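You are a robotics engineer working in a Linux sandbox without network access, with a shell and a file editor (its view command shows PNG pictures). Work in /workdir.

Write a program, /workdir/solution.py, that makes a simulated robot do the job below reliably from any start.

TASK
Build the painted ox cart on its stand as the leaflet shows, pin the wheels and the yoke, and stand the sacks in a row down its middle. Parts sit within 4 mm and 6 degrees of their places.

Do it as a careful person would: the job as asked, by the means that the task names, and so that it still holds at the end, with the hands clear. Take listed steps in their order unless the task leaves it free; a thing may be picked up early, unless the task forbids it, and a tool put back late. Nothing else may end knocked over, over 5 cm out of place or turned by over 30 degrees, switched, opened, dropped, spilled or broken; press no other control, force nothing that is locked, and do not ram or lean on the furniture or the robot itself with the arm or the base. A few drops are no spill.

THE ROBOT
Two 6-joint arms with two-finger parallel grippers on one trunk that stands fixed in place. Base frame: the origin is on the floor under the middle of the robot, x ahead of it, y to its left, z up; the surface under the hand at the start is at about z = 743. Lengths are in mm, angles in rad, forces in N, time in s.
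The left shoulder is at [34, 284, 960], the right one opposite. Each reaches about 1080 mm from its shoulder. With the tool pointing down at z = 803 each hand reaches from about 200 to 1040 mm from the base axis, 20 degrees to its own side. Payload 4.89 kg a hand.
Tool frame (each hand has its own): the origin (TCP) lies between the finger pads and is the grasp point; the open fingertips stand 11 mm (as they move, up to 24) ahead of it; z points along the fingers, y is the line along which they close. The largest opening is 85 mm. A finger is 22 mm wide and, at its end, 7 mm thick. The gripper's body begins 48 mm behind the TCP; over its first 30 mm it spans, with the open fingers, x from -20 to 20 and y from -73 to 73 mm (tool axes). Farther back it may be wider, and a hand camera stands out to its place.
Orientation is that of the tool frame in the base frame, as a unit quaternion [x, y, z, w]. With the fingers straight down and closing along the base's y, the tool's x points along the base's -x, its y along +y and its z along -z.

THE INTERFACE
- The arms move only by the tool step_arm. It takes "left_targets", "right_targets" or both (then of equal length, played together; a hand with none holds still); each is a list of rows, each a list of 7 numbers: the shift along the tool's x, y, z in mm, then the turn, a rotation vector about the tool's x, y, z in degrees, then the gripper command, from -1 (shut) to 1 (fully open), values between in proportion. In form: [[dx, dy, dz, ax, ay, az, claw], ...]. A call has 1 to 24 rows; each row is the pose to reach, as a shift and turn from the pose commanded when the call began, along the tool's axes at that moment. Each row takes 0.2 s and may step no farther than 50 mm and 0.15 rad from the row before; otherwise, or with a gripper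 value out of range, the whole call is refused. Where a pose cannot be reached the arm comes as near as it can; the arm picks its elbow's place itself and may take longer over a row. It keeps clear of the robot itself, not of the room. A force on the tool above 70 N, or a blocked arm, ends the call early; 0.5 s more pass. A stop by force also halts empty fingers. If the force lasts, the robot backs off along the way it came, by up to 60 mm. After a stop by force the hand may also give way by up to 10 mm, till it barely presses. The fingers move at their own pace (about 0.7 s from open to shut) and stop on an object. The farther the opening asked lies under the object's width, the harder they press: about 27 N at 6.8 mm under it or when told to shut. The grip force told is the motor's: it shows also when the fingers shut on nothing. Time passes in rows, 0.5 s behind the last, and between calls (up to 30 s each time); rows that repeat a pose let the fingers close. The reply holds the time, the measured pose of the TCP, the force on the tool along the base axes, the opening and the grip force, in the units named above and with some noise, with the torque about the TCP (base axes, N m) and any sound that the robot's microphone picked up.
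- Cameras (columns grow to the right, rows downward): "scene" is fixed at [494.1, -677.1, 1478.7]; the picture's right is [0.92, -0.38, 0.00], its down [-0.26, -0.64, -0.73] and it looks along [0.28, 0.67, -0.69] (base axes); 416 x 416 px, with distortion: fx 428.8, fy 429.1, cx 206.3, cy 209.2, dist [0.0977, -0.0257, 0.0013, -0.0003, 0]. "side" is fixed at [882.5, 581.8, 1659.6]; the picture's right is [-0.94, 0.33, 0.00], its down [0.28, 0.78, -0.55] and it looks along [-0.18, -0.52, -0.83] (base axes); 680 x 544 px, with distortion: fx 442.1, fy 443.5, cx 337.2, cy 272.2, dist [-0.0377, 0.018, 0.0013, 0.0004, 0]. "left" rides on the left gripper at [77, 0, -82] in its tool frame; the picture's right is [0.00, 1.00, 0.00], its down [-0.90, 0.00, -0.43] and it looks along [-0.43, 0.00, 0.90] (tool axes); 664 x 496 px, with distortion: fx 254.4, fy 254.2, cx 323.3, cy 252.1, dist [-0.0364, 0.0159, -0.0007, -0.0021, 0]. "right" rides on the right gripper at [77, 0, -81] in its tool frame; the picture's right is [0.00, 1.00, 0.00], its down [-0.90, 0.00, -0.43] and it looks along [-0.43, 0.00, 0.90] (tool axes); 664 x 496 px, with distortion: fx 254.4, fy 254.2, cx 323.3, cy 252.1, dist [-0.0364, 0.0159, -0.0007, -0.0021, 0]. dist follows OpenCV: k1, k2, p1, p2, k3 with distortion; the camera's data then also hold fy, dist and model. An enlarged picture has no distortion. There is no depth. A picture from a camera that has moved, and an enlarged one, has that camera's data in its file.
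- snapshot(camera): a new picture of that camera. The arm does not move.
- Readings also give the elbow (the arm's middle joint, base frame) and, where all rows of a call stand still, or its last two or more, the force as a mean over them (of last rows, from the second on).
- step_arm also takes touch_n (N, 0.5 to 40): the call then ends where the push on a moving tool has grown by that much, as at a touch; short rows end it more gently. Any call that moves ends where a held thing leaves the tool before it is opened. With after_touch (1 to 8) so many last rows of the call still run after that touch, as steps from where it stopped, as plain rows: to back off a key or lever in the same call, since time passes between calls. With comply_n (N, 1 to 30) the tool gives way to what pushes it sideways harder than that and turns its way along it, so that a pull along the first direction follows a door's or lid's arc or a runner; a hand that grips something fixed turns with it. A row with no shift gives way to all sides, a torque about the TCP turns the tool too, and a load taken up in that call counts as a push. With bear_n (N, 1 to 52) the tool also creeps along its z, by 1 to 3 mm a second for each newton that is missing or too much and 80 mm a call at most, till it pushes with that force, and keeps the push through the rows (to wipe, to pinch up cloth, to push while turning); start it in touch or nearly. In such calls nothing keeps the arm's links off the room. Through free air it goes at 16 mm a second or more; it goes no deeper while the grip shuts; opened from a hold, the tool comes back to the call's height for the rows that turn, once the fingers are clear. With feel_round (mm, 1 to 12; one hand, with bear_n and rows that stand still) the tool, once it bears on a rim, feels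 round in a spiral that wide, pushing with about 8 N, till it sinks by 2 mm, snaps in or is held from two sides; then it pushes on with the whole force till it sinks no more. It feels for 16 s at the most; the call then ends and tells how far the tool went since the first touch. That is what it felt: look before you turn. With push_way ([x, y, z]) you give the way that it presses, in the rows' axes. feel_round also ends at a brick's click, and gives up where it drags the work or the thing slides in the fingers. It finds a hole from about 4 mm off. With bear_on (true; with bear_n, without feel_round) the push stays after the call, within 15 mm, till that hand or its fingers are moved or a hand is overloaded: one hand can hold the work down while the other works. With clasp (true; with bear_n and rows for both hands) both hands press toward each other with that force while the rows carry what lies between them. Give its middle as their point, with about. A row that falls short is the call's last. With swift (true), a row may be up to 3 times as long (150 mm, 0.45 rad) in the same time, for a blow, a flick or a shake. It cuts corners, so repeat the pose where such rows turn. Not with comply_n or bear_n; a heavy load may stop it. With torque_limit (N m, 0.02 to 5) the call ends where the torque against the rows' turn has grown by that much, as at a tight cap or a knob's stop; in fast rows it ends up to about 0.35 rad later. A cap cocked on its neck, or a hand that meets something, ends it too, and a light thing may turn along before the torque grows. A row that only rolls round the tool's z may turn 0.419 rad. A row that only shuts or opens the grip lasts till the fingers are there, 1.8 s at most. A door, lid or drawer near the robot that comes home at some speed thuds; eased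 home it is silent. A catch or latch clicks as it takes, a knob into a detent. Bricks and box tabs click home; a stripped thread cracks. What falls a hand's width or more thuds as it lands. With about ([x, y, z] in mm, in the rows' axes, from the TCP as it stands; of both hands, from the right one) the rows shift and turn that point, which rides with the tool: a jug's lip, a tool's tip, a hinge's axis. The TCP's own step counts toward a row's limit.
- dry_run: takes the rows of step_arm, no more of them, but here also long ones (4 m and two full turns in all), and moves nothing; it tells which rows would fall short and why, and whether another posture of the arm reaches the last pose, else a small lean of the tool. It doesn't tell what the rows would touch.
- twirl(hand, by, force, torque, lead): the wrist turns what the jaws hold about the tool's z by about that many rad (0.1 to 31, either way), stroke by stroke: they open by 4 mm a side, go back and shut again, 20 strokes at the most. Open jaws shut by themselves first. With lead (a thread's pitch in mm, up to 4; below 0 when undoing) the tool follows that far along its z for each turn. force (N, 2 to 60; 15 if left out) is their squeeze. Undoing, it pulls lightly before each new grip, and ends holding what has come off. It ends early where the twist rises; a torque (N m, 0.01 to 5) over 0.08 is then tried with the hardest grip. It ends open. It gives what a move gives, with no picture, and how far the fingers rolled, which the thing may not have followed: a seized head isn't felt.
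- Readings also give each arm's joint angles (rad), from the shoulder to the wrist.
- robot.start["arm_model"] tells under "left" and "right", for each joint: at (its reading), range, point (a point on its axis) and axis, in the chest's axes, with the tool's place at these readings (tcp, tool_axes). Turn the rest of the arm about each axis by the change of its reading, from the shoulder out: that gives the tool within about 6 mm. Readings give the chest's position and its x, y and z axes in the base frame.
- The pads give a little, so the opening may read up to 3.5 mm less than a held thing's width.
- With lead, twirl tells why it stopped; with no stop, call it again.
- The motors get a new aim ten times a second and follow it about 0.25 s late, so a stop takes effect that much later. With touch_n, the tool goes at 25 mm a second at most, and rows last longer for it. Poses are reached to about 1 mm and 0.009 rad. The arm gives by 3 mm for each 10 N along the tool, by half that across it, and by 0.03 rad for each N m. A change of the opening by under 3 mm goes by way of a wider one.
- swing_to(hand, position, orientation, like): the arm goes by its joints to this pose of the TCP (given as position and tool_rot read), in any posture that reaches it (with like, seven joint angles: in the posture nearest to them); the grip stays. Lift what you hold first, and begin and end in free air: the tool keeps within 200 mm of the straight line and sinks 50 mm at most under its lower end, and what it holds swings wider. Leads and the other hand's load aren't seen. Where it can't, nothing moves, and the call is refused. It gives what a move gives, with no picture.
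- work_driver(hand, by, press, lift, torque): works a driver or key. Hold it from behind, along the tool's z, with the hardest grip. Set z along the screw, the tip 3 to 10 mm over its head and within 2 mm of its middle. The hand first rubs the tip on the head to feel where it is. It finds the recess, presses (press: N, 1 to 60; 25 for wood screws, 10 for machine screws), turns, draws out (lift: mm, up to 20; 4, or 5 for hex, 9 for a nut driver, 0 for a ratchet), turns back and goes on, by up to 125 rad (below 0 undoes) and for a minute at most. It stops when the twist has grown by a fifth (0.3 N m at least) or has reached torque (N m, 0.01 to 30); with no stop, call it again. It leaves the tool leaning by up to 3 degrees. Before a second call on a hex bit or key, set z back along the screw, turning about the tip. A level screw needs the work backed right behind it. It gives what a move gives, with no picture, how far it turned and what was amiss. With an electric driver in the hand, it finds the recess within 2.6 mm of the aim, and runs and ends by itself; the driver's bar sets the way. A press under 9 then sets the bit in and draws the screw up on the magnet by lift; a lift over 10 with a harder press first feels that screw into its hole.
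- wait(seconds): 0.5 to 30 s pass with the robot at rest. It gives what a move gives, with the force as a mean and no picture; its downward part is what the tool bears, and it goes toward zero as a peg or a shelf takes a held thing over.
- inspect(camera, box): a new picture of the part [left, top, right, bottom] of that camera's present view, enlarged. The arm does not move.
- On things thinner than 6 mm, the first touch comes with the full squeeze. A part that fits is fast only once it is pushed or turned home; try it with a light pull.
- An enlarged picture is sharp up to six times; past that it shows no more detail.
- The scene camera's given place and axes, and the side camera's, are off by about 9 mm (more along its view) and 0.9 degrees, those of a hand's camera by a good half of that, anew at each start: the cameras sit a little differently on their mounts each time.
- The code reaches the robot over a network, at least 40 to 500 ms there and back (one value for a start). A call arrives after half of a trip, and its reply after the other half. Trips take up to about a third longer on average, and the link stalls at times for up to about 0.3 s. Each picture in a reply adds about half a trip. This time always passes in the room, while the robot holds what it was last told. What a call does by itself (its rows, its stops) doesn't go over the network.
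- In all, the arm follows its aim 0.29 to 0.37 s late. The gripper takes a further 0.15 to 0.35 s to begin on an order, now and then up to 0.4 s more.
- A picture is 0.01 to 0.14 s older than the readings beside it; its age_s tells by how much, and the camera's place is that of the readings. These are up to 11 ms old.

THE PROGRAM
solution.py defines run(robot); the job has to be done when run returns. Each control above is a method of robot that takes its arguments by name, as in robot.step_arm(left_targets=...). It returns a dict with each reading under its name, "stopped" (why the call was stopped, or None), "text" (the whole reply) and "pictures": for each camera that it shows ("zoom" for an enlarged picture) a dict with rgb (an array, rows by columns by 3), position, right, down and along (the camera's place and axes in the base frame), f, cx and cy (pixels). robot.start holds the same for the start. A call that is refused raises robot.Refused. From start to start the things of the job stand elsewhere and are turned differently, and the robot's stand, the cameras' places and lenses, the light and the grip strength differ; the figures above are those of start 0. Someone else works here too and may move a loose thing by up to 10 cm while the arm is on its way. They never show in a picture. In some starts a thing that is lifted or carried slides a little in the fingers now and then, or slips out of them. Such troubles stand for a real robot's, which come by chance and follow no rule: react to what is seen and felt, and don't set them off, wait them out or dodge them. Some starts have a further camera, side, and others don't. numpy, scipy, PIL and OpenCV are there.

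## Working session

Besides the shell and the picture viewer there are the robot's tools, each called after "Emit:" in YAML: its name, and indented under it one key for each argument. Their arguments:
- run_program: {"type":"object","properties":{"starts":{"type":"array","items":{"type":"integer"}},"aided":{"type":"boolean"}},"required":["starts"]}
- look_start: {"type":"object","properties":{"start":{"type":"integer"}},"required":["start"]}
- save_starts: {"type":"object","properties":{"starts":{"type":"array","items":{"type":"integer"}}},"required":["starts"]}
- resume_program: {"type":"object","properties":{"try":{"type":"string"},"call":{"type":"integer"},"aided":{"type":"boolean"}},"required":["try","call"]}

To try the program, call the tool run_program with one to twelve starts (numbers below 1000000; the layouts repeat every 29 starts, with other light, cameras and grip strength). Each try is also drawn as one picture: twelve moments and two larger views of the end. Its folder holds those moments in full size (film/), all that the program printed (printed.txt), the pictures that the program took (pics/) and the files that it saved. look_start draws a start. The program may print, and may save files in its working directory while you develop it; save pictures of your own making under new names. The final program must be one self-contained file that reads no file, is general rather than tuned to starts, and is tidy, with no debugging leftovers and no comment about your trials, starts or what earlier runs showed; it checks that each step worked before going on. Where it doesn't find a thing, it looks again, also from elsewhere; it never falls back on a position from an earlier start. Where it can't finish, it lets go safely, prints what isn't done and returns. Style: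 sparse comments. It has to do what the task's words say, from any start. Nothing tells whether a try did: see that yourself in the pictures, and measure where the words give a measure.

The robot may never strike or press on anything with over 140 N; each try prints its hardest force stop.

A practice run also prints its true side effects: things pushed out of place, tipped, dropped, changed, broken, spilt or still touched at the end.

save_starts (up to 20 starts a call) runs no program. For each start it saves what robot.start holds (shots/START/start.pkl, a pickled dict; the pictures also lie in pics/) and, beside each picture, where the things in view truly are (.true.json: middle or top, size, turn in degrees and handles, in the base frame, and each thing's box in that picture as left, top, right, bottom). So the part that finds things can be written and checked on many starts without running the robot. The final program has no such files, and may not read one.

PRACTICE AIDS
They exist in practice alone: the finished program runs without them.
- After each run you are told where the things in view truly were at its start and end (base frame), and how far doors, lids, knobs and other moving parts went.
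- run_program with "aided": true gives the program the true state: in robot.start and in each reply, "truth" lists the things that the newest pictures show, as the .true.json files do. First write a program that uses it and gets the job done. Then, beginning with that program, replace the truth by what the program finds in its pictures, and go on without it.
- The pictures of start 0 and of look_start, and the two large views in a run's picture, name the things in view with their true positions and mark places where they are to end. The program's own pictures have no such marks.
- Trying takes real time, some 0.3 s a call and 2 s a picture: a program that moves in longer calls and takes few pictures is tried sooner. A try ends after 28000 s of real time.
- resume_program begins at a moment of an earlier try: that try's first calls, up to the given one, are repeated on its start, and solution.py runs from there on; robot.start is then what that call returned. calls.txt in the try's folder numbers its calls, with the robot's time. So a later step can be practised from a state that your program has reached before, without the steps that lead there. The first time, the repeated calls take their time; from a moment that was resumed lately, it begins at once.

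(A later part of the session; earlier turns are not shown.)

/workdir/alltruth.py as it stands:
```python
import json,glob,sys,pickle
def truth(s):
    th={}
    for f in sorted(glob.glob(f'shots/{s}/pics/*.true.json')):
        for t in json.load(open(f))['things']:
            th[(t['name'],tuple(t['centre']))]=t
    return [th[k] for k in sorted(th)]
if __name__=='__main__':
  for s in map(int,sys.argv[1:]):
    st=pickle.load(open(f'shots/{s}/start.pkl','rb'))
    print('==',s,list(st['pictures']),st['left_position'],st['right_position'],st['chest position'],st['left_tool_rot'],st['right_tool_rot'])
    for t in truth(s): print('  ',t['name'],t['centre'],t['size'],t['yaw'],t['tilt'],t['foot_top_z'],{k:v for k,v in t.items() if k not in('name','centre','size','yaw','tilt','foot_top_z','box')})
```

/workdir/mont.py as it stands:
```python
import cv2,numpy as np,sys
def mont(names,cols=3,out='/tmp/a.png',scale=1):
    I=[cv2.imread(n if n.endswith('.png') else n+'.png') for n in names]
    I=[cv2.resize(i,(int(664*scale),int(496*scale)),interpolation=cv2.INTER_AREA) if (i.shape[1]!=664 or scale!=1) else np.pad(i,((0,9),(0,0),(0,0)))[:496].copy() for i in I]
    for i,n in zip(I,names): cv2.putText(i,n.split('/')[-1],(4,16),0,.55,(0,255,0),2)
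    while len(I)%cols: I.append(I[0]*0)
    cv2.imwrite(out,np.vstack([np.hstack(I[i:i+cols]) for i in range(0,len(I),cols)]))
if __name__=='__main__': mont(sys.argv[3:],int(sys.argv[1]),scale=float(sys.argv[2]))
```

```bash
cd /workdir && cat solution.py | tail -80; ls runs/009_start0 runs/009_start0/*/ | head -120; cat /tmp/g3.py
```

```text
                middle = (qa + qb) / 2 + chance.normal((-0.1, -0.3, 0, 0, 0, 0), 0.25)
                yield [a, np.clip(middle, JOINT_LOW, JOINT_HIGH), b]

        for vias in ways():
            if all(q is not None for q in vias):
                stops = [qa, *vias, qb]
                if all(clear(a, b) for a, b in zip(stops, stops[1:])):
                    return stops
        return None

    def follow(self, stops):
        step = 24 if len(self.load) else 36
        qs = [q for a, b in zip(stops, stops[1:]) for q in self.between(a, b, step, 6.5)]
        if len(qs) > 1:
            qs = [(stops[0] + qs[0]) / 2] + qs
        before = ([stops[0]] + qs)[-2]
        qs[-1:] = [before + (qs[-1] - before) * k for k in (0.6, 0.85, 0.95, 1.0)]
        return self.play([self.tool(q) for q in qs])


import pickle
from PIL import Image
np.set_printoptions(precision=2,suppress=True,linewidth=200)
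def down(p,yaw=0,pitch=0,roll=0): return pose(p)@turn('z',yaw)@turn('x',roll)@turn('y',180-pitch)
def lookat(eye,target,roll=0):
    z=unit(np.array(target,float)-eye);d=unit(UP-z*z[2])
    return pose(eye,np.c_[np.cross(d,z),d,z])@turn('z',roll)@inv(NOMINAL_MOUNT)
class X:
    def __init__(s,robot):
        s.r=robot;s.a={h:Arm(robot,h) for h in HANDS};s.log=[]
        s.blocks=[(shift(800,0,693),(290,900,50),False),(shift(848,7,803),(90,110,60),False),(shift(1100,0,850),(80,200,100),False)]
    def go(s,h,T):
        a=s.a[h];o=s.a['right' if h=='left' else 'left']
        st=a.route(Room(s.blocks,o.balls(o.q)),T)
        if st is None: print('NO ROUTE',h,T[:3,3],a.joints(T,1));return
        r=a.follow(st)
        if r or apart(a.at,T)[0]>3: print('go',h,T[:3,3],r,apart(a.at,T))
    def snap(s,cam,name,P=None,z=6):
        a=s.a[cam];box=None
        if P is not None:
            l=apply(inv(a.at@NOMINAL_MOUNT),P);u,v=l[:2]/l[2]*254.4+[323.3,252.1];w,hh=664/z,496/z
            x=min(max(u-w/2,0),664-w);y=min(max(v-hh/2,0),496-hh);box=[int(x),int(y),int(x+w),int(y+hh)]
        r=s.r.snapshot(camera=cam) if box is None else s.r.inspect(camera=cam,box=box)
        p=r['pictures'][cam if box is None else 'zoom']
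        Image.fromarray(p['rgb']).save(name+'.png')
        d={k:v for k,v in p.items() if k!='rgb'}; d.update(name=name,cam=cam,box=box,read={h:(s.a[h].at,s.a[h].width) for h in HANDS})
        s.log.append(d); pickle.dump(s.log,open('log.pkl','wb'))
def run(robot):
    x=X(robot);L,R='left','right';A=x.a[L];go=x.go
    go(R,down([600,-300,1050]))
    for i,(p,yaw,pit) in enumerate([([830,-40,960],0,10),([800,-60,960],90,0),([800,-70,960],150,-10),([740,-60,970],-70,-10)]):
        go(R,down(p,yaw,pit)); x.snap(R,f'c{i}',[830,10,863],1.6)
    go(R,down([600,-300,1050]))
    for i,(p,yaw,pit) in enumerate([([830,40,960],0,10),([840,80,960],-90,0),([800,70,960],-150,-10),([740,60,970],70,-10)]):
        go(L,down(p,yaw,pit)); x.snap(L,f'd{i}',[830,10,863],1.6)
    C=np.array([700,150,1020])
    go(L,down(C,0))
    go(R,lookat([600,-200,1120],C+[0,0,70]));x.snap(R,'g0');x.snap(R,'g0z',C+[-20,0,70],2)
    go(L,down(C,-107));x.snap(R,'g1z',C+[0,0,70],2)
    A.grip(0);x.snap(R,'g2z',C+[0,0,70],2);x.snap(L,'g2own');x.snap(R,'g2zz',C+[0,0,20],5)
    A.grip(42);x.snap(L,'g3own')
    def show(n,yaw,dz,z):
        go(L,down(C,yaw));x.snap(L,n+'own');x.snap(L,n+'ownz',C-UP*dz,2.5);x.snap(R,n+'a',C-UP*dz,z)
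        go(L,down(C,yaw-90));x.snap(R,n+'b',C-UP*dz,z)
    def pick(p,yaw,pit=0):
        T=down(p,yaw,pit);go(L,moved(T,UP*70));A.line(T);print('line',untwist(inv(T)@A.at));A.settle(T);print('settled',untwist(inv(T)@A.at));A.grip(0);print('grip',A.width,A.force);A.line(moved(T,UP*70));print('lifted',A.width,A.force)
    def put(p,yaw,pit=0,h=25):
        T=down(p,yaw,pit);go(L,moved(T,UP*80));A.line(moved(T,UP*h));A.settle(moved(T,UP*h));print('hover',untwist(inv(T)@A.at))
        print(A.line(moved(T,-UP*3),step=3,touch_n=8),untwist(inv(T)@A.at),A.force);A.wait();print(A.force);A.grip(42);A.line(moved(T,UP*70))
    pick([663.6,194.1,845],-2.7)
    go(R,lookat([600,-100,960],[700,150,980]))
    show('st',-10,45,6)
    H=apply(shift(848.43,6.85,863)@turn('z',-8.31),[-70,48,70])
    put(H,-8.31);x.snap(L,'sti',H-UP*30,4)
    pick([718.9,266.0,830],-92.7);show('ga',-15,35,5);put([718.9,266.0,830],-92.7)
    pick([864,436,770],6);show('yo',-15,15,3.5)
    go(L,down(C,-15,0,-40));x.snap(R,'yoc',C-UP*10,5)
    put([864,436,770],6)
    go(R,down([520,-220,860],0,30));x.snap(R,'k0',[594,-163,784],2.5)
    go(R,down([520,-200,860],40,30));x.snap(R,'k1',[594,-163,784],2.5)
runs/009_start0:
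c0.png
c1.png
c2.png
c3.png
calls.txt
d0.png
d1.png
d2.png
d3.png
film
film.png
g0.png
g0z.png
g1z.png
g2own.png
g2z.png
g2zz.png
g3own.png
gaa.png
gab.png
gaown.png
gaownz.png
k0.png
k1.png
log.pkl
pics
printed.txt
solution.py
sta.png
stb.png
sti.png
stown.png
stownz.png
yoa.png
yob.png
yoc.png
yoown.png
yoownz.png

runs/009_start0/film/:
00_0s.png
01_15s.png
02_36s.png
03_54s.png
04_70s.png
05_80s.png
06_102s.png
07_117s.png
08_140s.png
09_158s.png
10_190s.png
11_209s.png

runs/009_start0/pics/:
000_left.json
000_left.png
000_right.json
000_right.png
000_scene.json
000_scene.png
000_side.json
000_side.png
004_zoom.json
004_zoom.png
006_zoom.json
006_zoom.png
009_zoom.json
009_zoom.png
013_zoom.json
013_zoom.png
017_zoom.json
017_zoom.png
020_zoom.json
020_zoom.png
022_zoom.json
022_zoom.png
026_zoom.json
026_zoom.png
030_right.json
030_right.png
031_zoom.json
031_zoom.png
035_zoom.json
035_zoom.png
037_zoom.json
037_zoom.png
038_left.json
038_left.png
039_zoom.json
039_zoom.png
042_left.json
042_left.png
055_left.json
055_left.png
056_zoom.json
056_zoom.png
057_zoom.json
057_zoom.png
060_zoom.json
060_zoom.png
071_zoom.json
071_zoom.png
082_left.json
082_left.png
083_zoom.json
083_zoom.png
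085_zoom.json
085_zoom.png
087_zoom.json
087_zoom.png
109_left.json
109_left.png
110_zoom.json
110_zoom.png
111_zoom.json
111_zoom.png
114_zoom.json
114_zoom.png
116_zoom.json
from dev import *; load('abc')
from types import SimpleNamespace as NS
g=globals()
V,cams=loadviews('runs/006_start0',g)
cams['left'].error,_=pickle.load(open('/tmp/cal2.pkl','rb'))
fing=Mesh().box(-12,12,41,52,-30,13,DARK).box(-12,12,-52,-41,-30,13,DARK).box(-20,20,41,75,-70,-22,DARK).box(-20,20,-75,-41,-70,-22,DARK).box(-38,38,-42,42,-100,-66,DARK)
for v in V.values(): v.blockers=[(fing,v.given@inv(NOMINAL_MOUNT))]
XZ=turn('x',90)
def panel(L,t,h0,h1,c):
    x=np.linspace(1,-1,13)
    return Mesh().prism(np.r_[[(-L,0),(L,0)],np.c_[x*L,h1-(h1-h0)*x*x]],-t,t,c,XZ)
def build(p):
    o=NS(**p);F=shift(o.x,o.y,o.z)@turn('z',o.yaw)
    rack=Mesh().box(o.x0,o.x1,o.y0,o.y1,-o.H,0,TAN).hole(circle(o.hr,12,0,o.hy),0).hole(circle(o.hr,12,0,-o.hy),0)
    s,w,d=o.s,o.w,o.d
    st=Mesh().prism(np.array([(-s,-s),(s,-s),(s,-w),(d,-w),(d,w),(s,w),(s,s),(w,s),(w,d),(-w,d),(-w,s),(-s,s)]),0,o.sh,YELLOW)
    wh=Mesh().lathe([(o.wr,0),(o.wr,o.wt)],PLAIN,n=64).lathe([(o.hubr,o.wt),(o.hubr,o.hubt)],BLUE).hole(circle(o.bore,20),o.hubt).hole(circle(o.bore0,20),0,turn('x',180))
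    return [(rack,F),(st,F@shift(0,o.sy,0)@turn('z',-90)),(st,F@shift(0,-o.sy,0)@turn('z',-90)),
      (panel(o.gl,o.gt,o.gh0,o.gh1,BLUE),F@shift(o.gx,o.gy,-12)@turn('z',90)),(panel(o.sl,o.st,o.sh0,o.sh1,RED),F@shift(o.six,o.siy,-12)),
      (wh,F@shift(o.wx,o.wy,o.wz)@turn('x',-90))]
p=dict(x=667.5,y=270,z=773,yaw=-2.7,x0=-20,x1=215,y0=-92,y1=92,H=30,hr=2.6,hy=22,s=10,w=3.4,d=5,sh=72,sy=75,gl=42.5,gt=3,gh0=56,gh1=66,gx=52,gy=0,sl=64.5,st=3,sh0=50,sh1=60,six=150,siy=-45,wr=65,wt=10,hubr=14,hubt=24,bore=6.6,bore0=6.6,wx=152,wy=45,wz=43)
views=[v for n,v in V.items() if n[0] in 'ryp' or n in('s2','s1')]
p=shapefit(g,views,build,p,'x y z yaw x0 x1 y0 y1'.split(),[8,5,2])
p=shapefit(g,views,build,p,list(p),[3,2,1,.5,.3])
pickle.dump(p,open('/tmp/rack.pkl','wb'))
sheet([draw(g,V[n],build(p),n) for n in 'r0 r0b r1a r0f y0b s2'.split()])
```

```bash
cd /workdir/runs/009_start0 && python3 /workdir/mont.py 3 1 g0 g0z g1z g2z g2zz g2own && cp /tmp/a.png /tmp/m1.png; python3 /workdir/mont.py 3 1 stown stownz sta stb sti gaown gaownz gaa gab && cp /tmp/a.png /tmp/m2.png
```

```text
(no output)
```

View /tmp/m1.png

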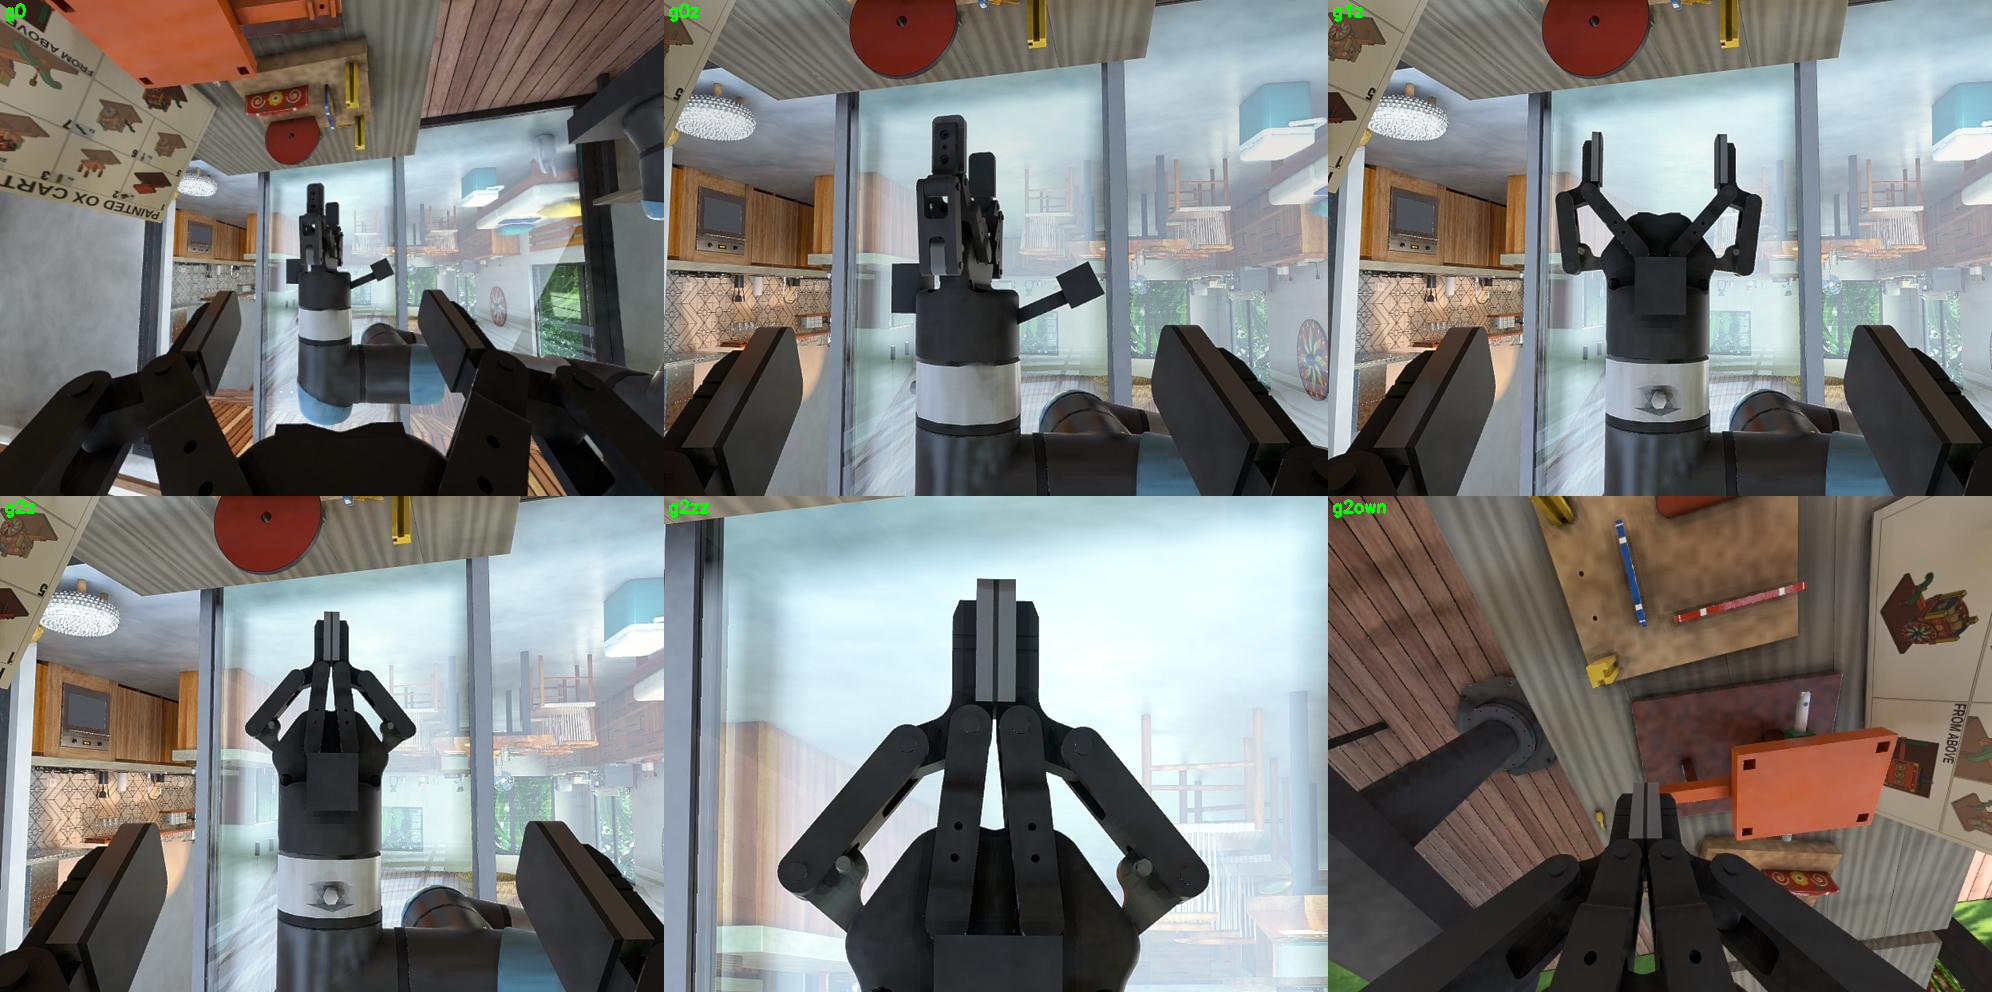

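View /tmp/m2.png

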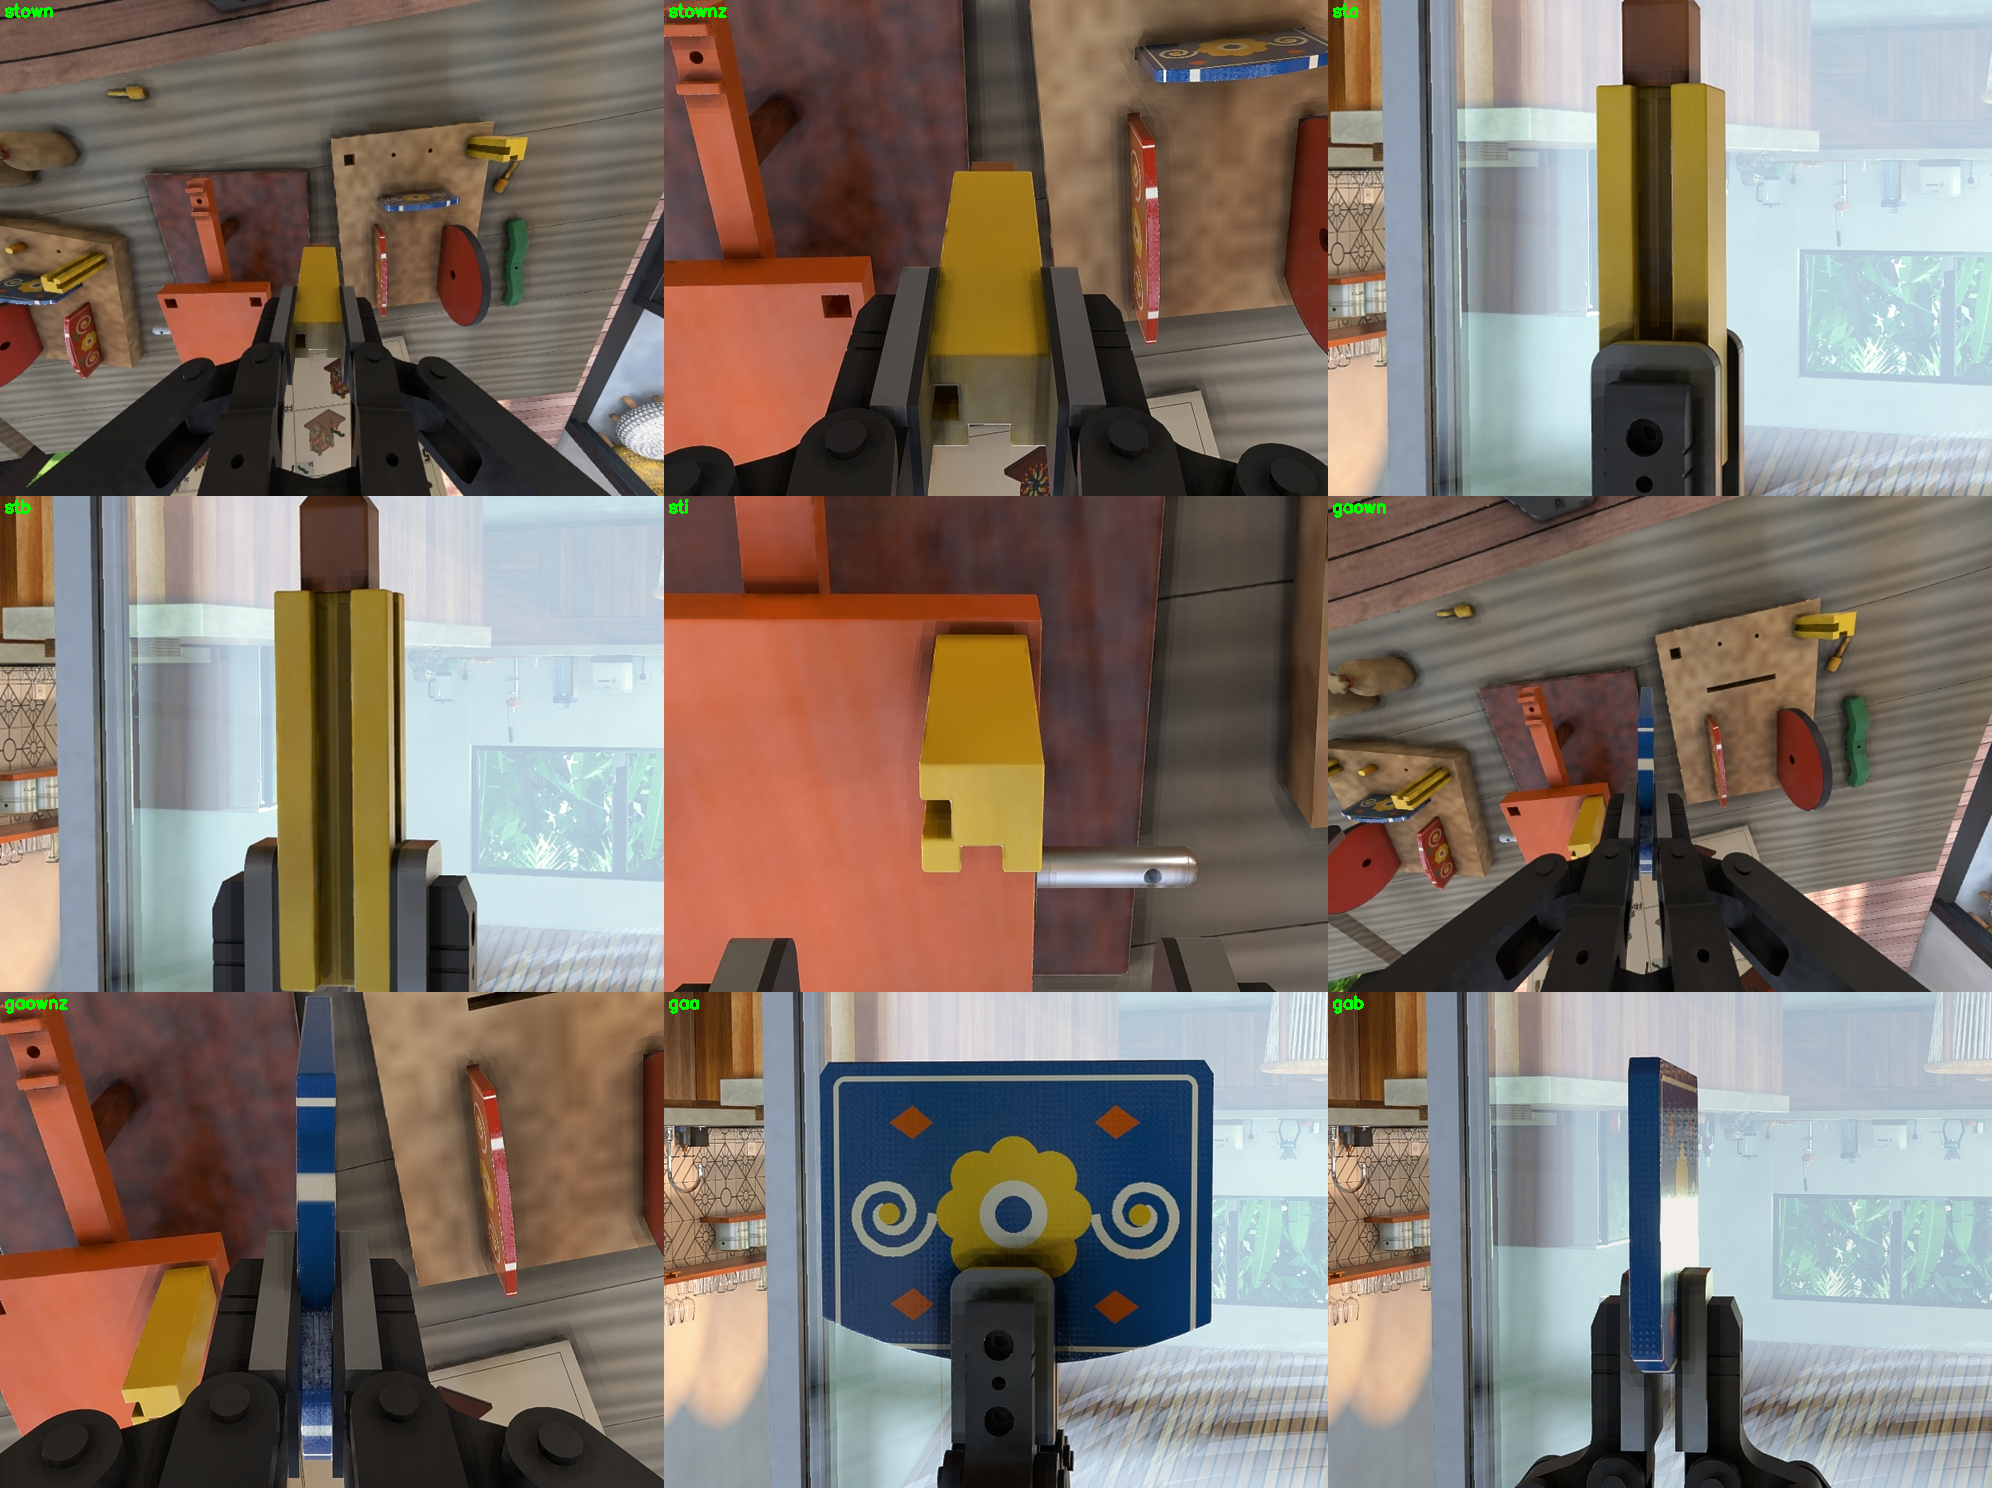

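```bash
cd /workdir/runs && python3 /workdir/mont.py 3 1 009_start0/k0 009_start0/k1 005_start0/k0a 006_start0/y0a 006_start0/p0a 005_start0/rr0c 009_start0/yoa 009_start0/yob 009_start0/yoownz && cp /tmp/a.png /tmp/m3.png
```

```text
(no output)
```

View /tmp/m3.png

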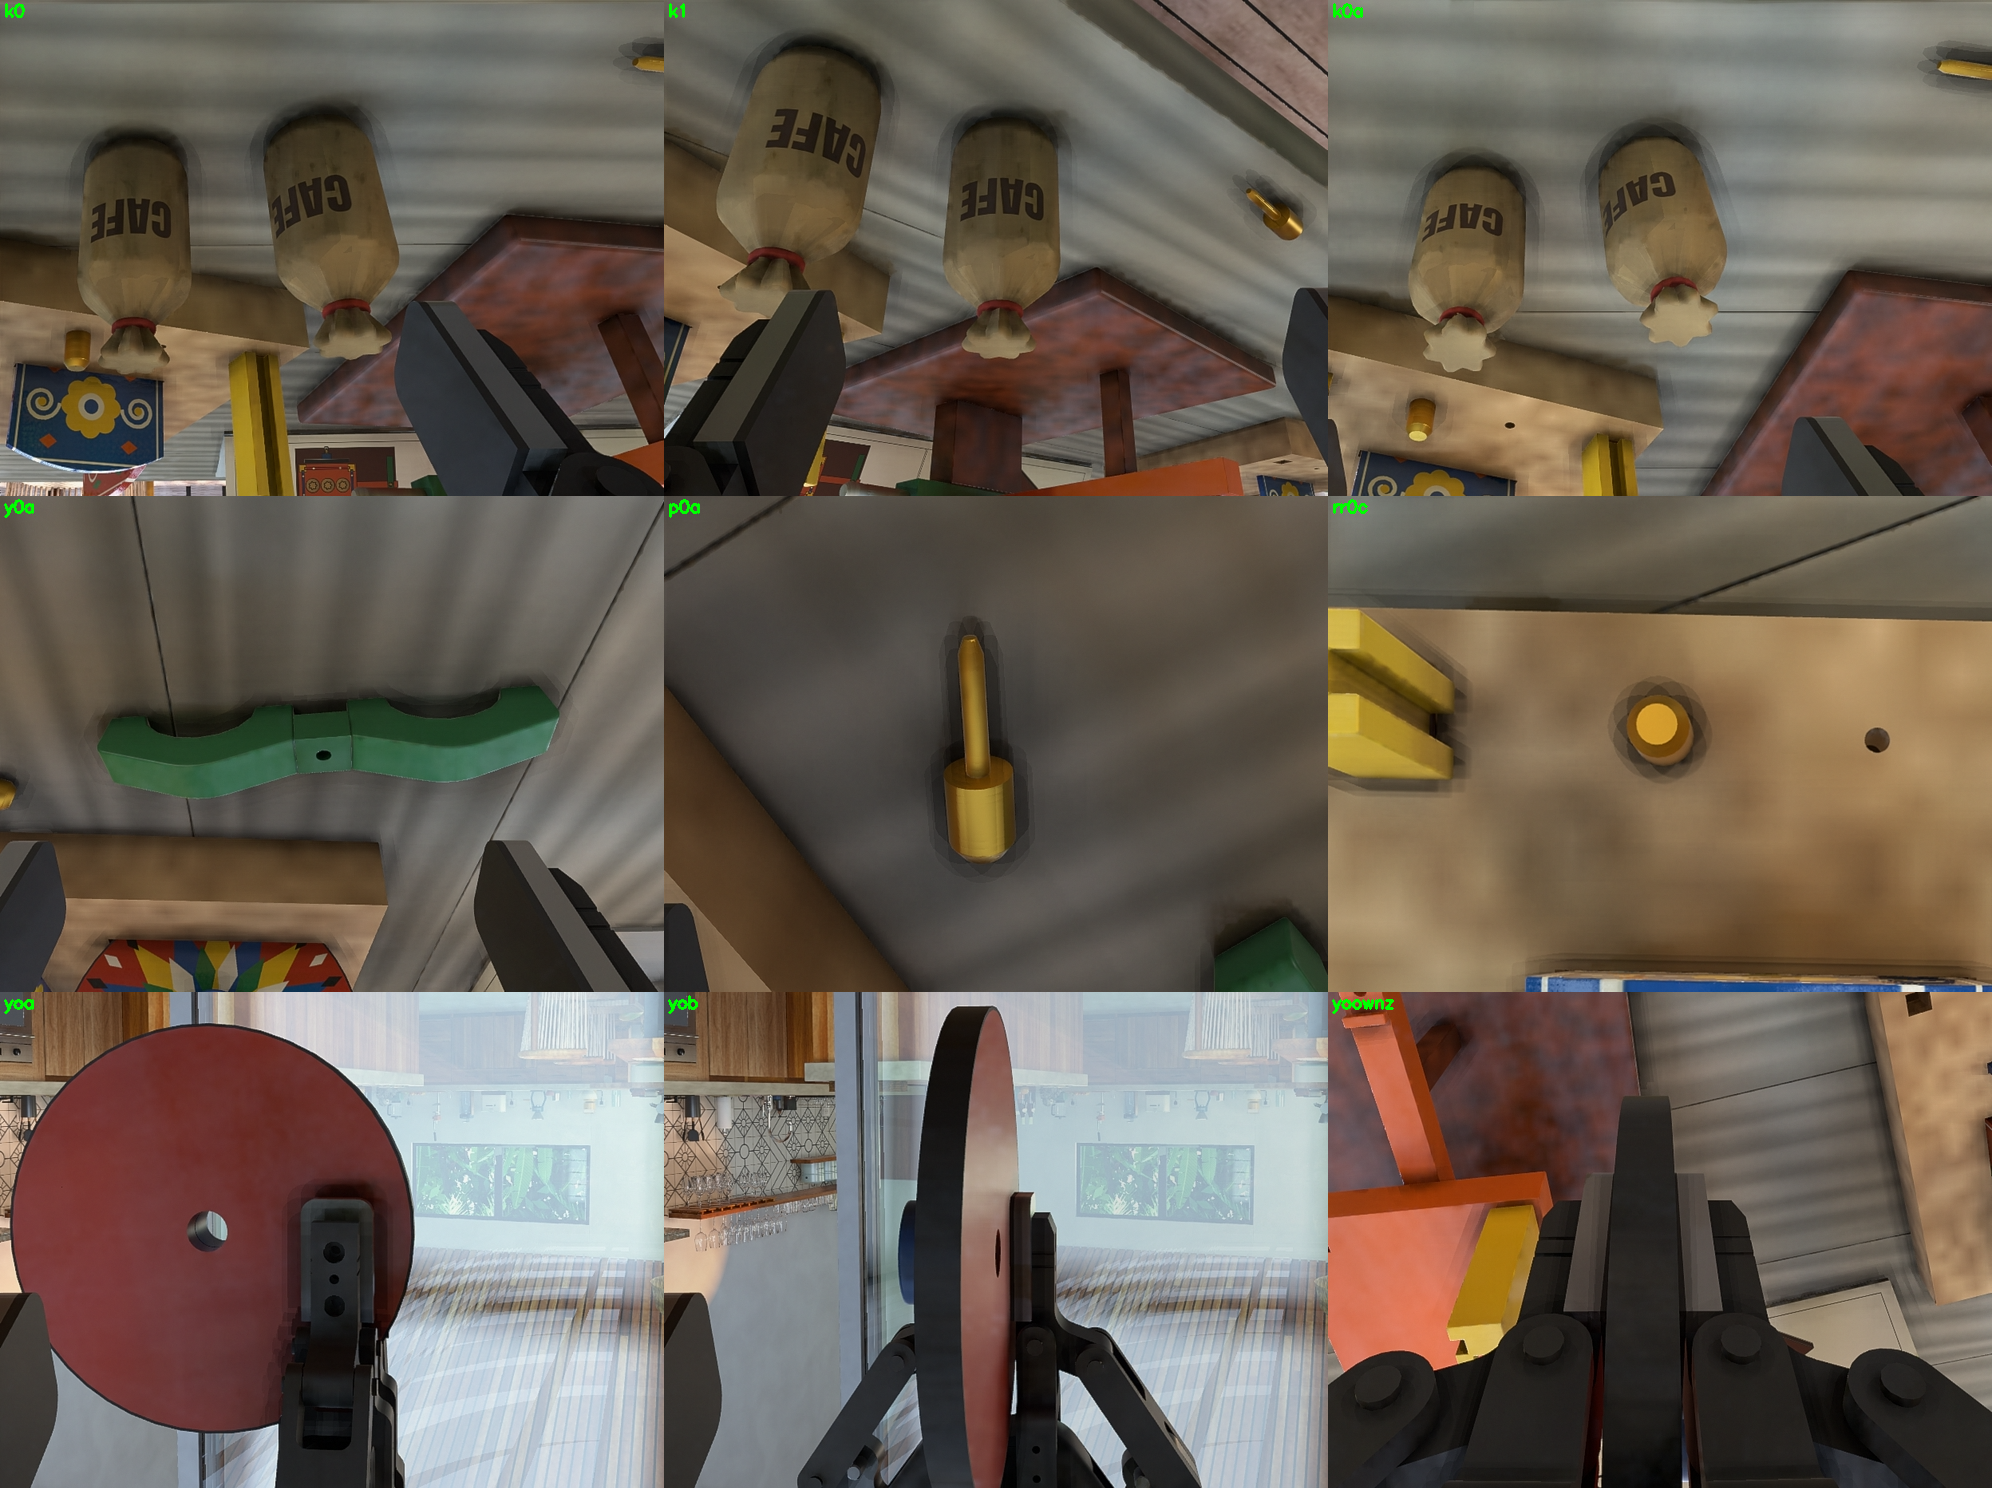

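```bash
cd /workdir && python3 alltruth.py 0 12 21 | cut -c1-200; ls start0/pics shots/0/pics; ./py - <<'E'
import cv2,numpy as np
I=[]
for s in range(0,12):
    im=cv2.imread(f'/workdir/shots/{s}/pics/000_scene.png'); im=cv2.resize(im[60:340,20:396],None,fx=1.32,fy=1.32,interpolation=cv2.INTER_CUBIC); cv2.putText(im,str(s),(4,20),0,.7,(0,255,0),2); I.append(im)
cv2.imwrite('/tmp/m4.png',np.vstack([np.hstack(I[i:i+4]) for i in range(0,12,4)]))
E
```

```text
== 0 ['scene', 'right', 'left', 'side'] [625.8, 174.5, 1026.7] [509.9, -232.2, 1120.2] [-0.1, -0.2, 960.0] [0.0, 1.0, 0.0, 0.0] [0.0, 1.0, 0.001, 0.0]
   brass pin [551.0, -50.0, 749.0] [12.0, 12.0, 43.0] 172.0 90 [743.0, 755.0] {}
   brass pin [702.0, -261.0, 770.0] [12.0, 12.0, 43.0] -111.0 0 [749.0, 792.0] {}
   brass pin [722.0, 407.0, 749.0] [12.0, 12.0, 43.0] 59.0 90 [743.0, 755.0] {}
   cart gate [720.0, 267.0, 794.0] [85.0, 6.0, 66.0] -93.0 0 [761.0, 827.0] {}
   cart gate [758.0, -260.0, 794.0] [85.0, 6.0, 66.0] -111.0 0 [761.0, 827.0] {}
   cart side [815.0, 218.0, 791.0] [129.0, 6.0, 60.0] -3.0 0 [761.0, 821.0] {}
   cart side [866.0, -253.0, 791.0] [129.0, 6.0, 60.0] -21.0 0 [761.0, 821.0] {}
   cart stand [795.0, 16.0, 803.0] [218.0, 290.0, 120.0] -98.0 0 [743.0, 863.0] {}
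   grooved stake [664.0, 195.0, 801.0] [20.0, 20.0, 87.0] -93.0 0 [758.0, 845.0] {}
   grooved stake [671.0, 345.0, 801.0] [20.0, 20.0, 87.0] -93.0 0 [758.0, 845.0] {}
   grooved stake [682.0, -311.0, 801.0] [20.0, 20.0, 87.0] 69.0 0 [758.0, 845.0] {}
   grooved stake [737.0, -171.0, 801.0] [20.0, 20.0, 87.0] 69.0 0 [758.0, 845.0] {}
   little coffee sack [594.0, -163.0, 784.0] [40.0, 40.0, 82.0] -52.0 0 [743.0, 825.0] {}
   ox yoke [864.0, 436.0, 756.0] [158.0, 18.0, 26.0] 6.0 0 [743.0, 769.0] {}
   painted wheel [822.0, 320.0, 816.0] [130.0, 130.0, 24.0] -2.0 90 [750.0, 882.0] {}
   painted wheel [830.0, -349.0, 816.0] [130.0, 130.0, 24.0] 158.0 90 [750.0, 882.0] {}
== 12 ['scene', 'right', 'left', 'side'] [605.3, 135.7, 1060.6] [451.6, -403.4, 1082.9] [0.2, -0.1, 960.1] [0.0, 1.0, 0.0, 0.0] [0.0, 1.0, -0.001, 0.0]
   brass pin [695.0, 306.0, 749.0] [12.0, 12.0, 43.0] -2.0 90 [743.0, 755.0] {}
   brass pin [753.0, -372.0, 770.0] [12.0, 12.0, 43.0] -93.0 0 [749.0, 792.0] {}
   brass pin [896.0, 290.0, 749.0] [12.0, 12.0, 43.0] -6.0 90 [743.0, 755.0] {}
   cart gate [732.0, 155.0, 794.0] [85.0, 6.0, 66.0] -90.0 0 [761.0, 827.0] {}
   cart gate [806.0, -353.0, 794.0] [85.0, 6.0, 66.0] -93.0 0 [761.0, 827.0] {}
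   cart side [830.0, 110.0, 791.0] [129.0, 6.0, 60.0] 0.0 0 [761.0, 821.0] {}
   cart side [906.0, -313.0, 791.0] [129.0, 6.0, 60.0] -3.0 0 [761.0, 821.0] {}
   cart stand [693.0, -91.0, 803.0] [218.0, 290.0, 120.0] 84.0 0 [743.0, 863.0] {}
   grooved stake [680.0, 80.0, 801.0] [20.0, 20.0, 87.0] -90.0 0 [758.0, 845.0] {}
   grooved stake [680.0, 230.0, 801.0] [20.0, 20.0, 87.0] -90.0 0 [758.0, 845.0] {}
   grooved stake [750.0, -425.0, 801.0] [20.0, 20.0, 87.0] 87.0 0 [758.0, 845.0] {}
   grooved stake [757.0, -275.0, 801.0] [20.0, 20.0, 87.0] 87.0 0 [758.0, 845.0] {}
   little coffee sack [660.0, -285.0, 784.0] [40.0, 40.0, 82.0] -7.0 0 [743.0, 825.0] {}
   ox yoke [584.0, 198.0, 756.0] [158.0, 18.0, 26.0] -104.0 0 [743.0, 769.0] {}
   painted wheel [832.0, 212.0, 816.0] [130.0, 130.0, 24.0] 1.0 90 [750.0, 882.0] {}
   painted wheel [902.0, -415.0, 816.0] [130.0, 130.0, 24.0] 177.0 90 [750.0, 882.0] {}
== 21 ['scene', 'right', 'left', 'side'] [564.4, 221.1, 1076.6] [710.8, -348.5, 1022.8] [-0.0, 0.1, 960.1] [0.0, 1.0, 0.0, 0.0] [0.0, 1.0, -0.002, 0.001]
   brass pin [614.0, 325.0, 749.0] [12.0, 12.0, 43.0] 12.0 90 [743.0, 755.0] {}
   brass pin [714.0, -272.0, 770.0] [12.0, 12.0, 43.0] -90.0 0 [749.0, 792.0] {}
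   brass pin [899.0, 196.0, 770.0] [12.0, 12.0, 43.0] -140.0 9 [747.0, 792.0] {}
   cart gate [766.0, -250.0, 794.0] [85.0, 6.0, 66.0] -90.0 0 [761.0, 827.0] {}
   cart gate [795.0, 277.0, 794.0] [85.0, 6.0, 66.0] -79.0 0 [761.0, 827.0] {}
   cart side [864.0, -206.0, 791.0] [129.0, 6.0, 60.0] 0.0 0 [761.0, 821.0] {}
   cart side [900.0, 252.0, 791.0] [129.0, 6.0, 60.0] 11.0 0 [761.0, 821.0] {}
   cart stand [777.0, 1.0, 803.0] [218.0, 290.0, 120.0] -94.0 0 [743.0, 863.0] {}
   grooved stake [713.0, -325.0, 801.0] [20.0, 20.0, 87.0] 90.0 0 [758.0, 845.0] {}
   grooved stake [714.0, -175.0, 801.0] [20.0, 20.0, 87.0] 90.0 0 [758.0, 845.0] {}
   grooved stake [730.0, 341.0, 801.0] [20.0, 20.0, 87.0] -79.0 0 [758.0, 845.0] {}
   grooved stake [759.0, 193.0, 801.0] [20.0, 20.0, 87.0] -79.0 0 [758.0, 845.0] {}
   little coffee sack [562.0, -71.0, 784.0] [40.0, 40.0, 82.0] 133.0 0 [743.0, 825.0] {}
   ox yoke [608.0, 213.0, 756.0] [158.0, 18.0, 26.0] 143.0 0 [743.0, 769.0] {}
   painted wheel [865.0, -308.0, 816.0] [130.0, 130.0, 24.0] 179.0 90 [750.0, 882.0] {}
   painted wheel [882.0, 353.0, 816.0] [130.0, 130.0, 24.0] 12.0 90 [750.0, 882.0] {}
shots/0/pics:
000_left.json
000_left.png
000_left.true.json
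000_right.json
000_right.png
000_right.true.json
000_scene.json
000_scene.png
000_scene.true.json
000_side.json
000_side.png
000_side.true.json

start0/pics:
000_left.json
000_left.png
000_right.json
000_right.png
000_scene.json
000_scene.png
000_side.json
000_side.png
```

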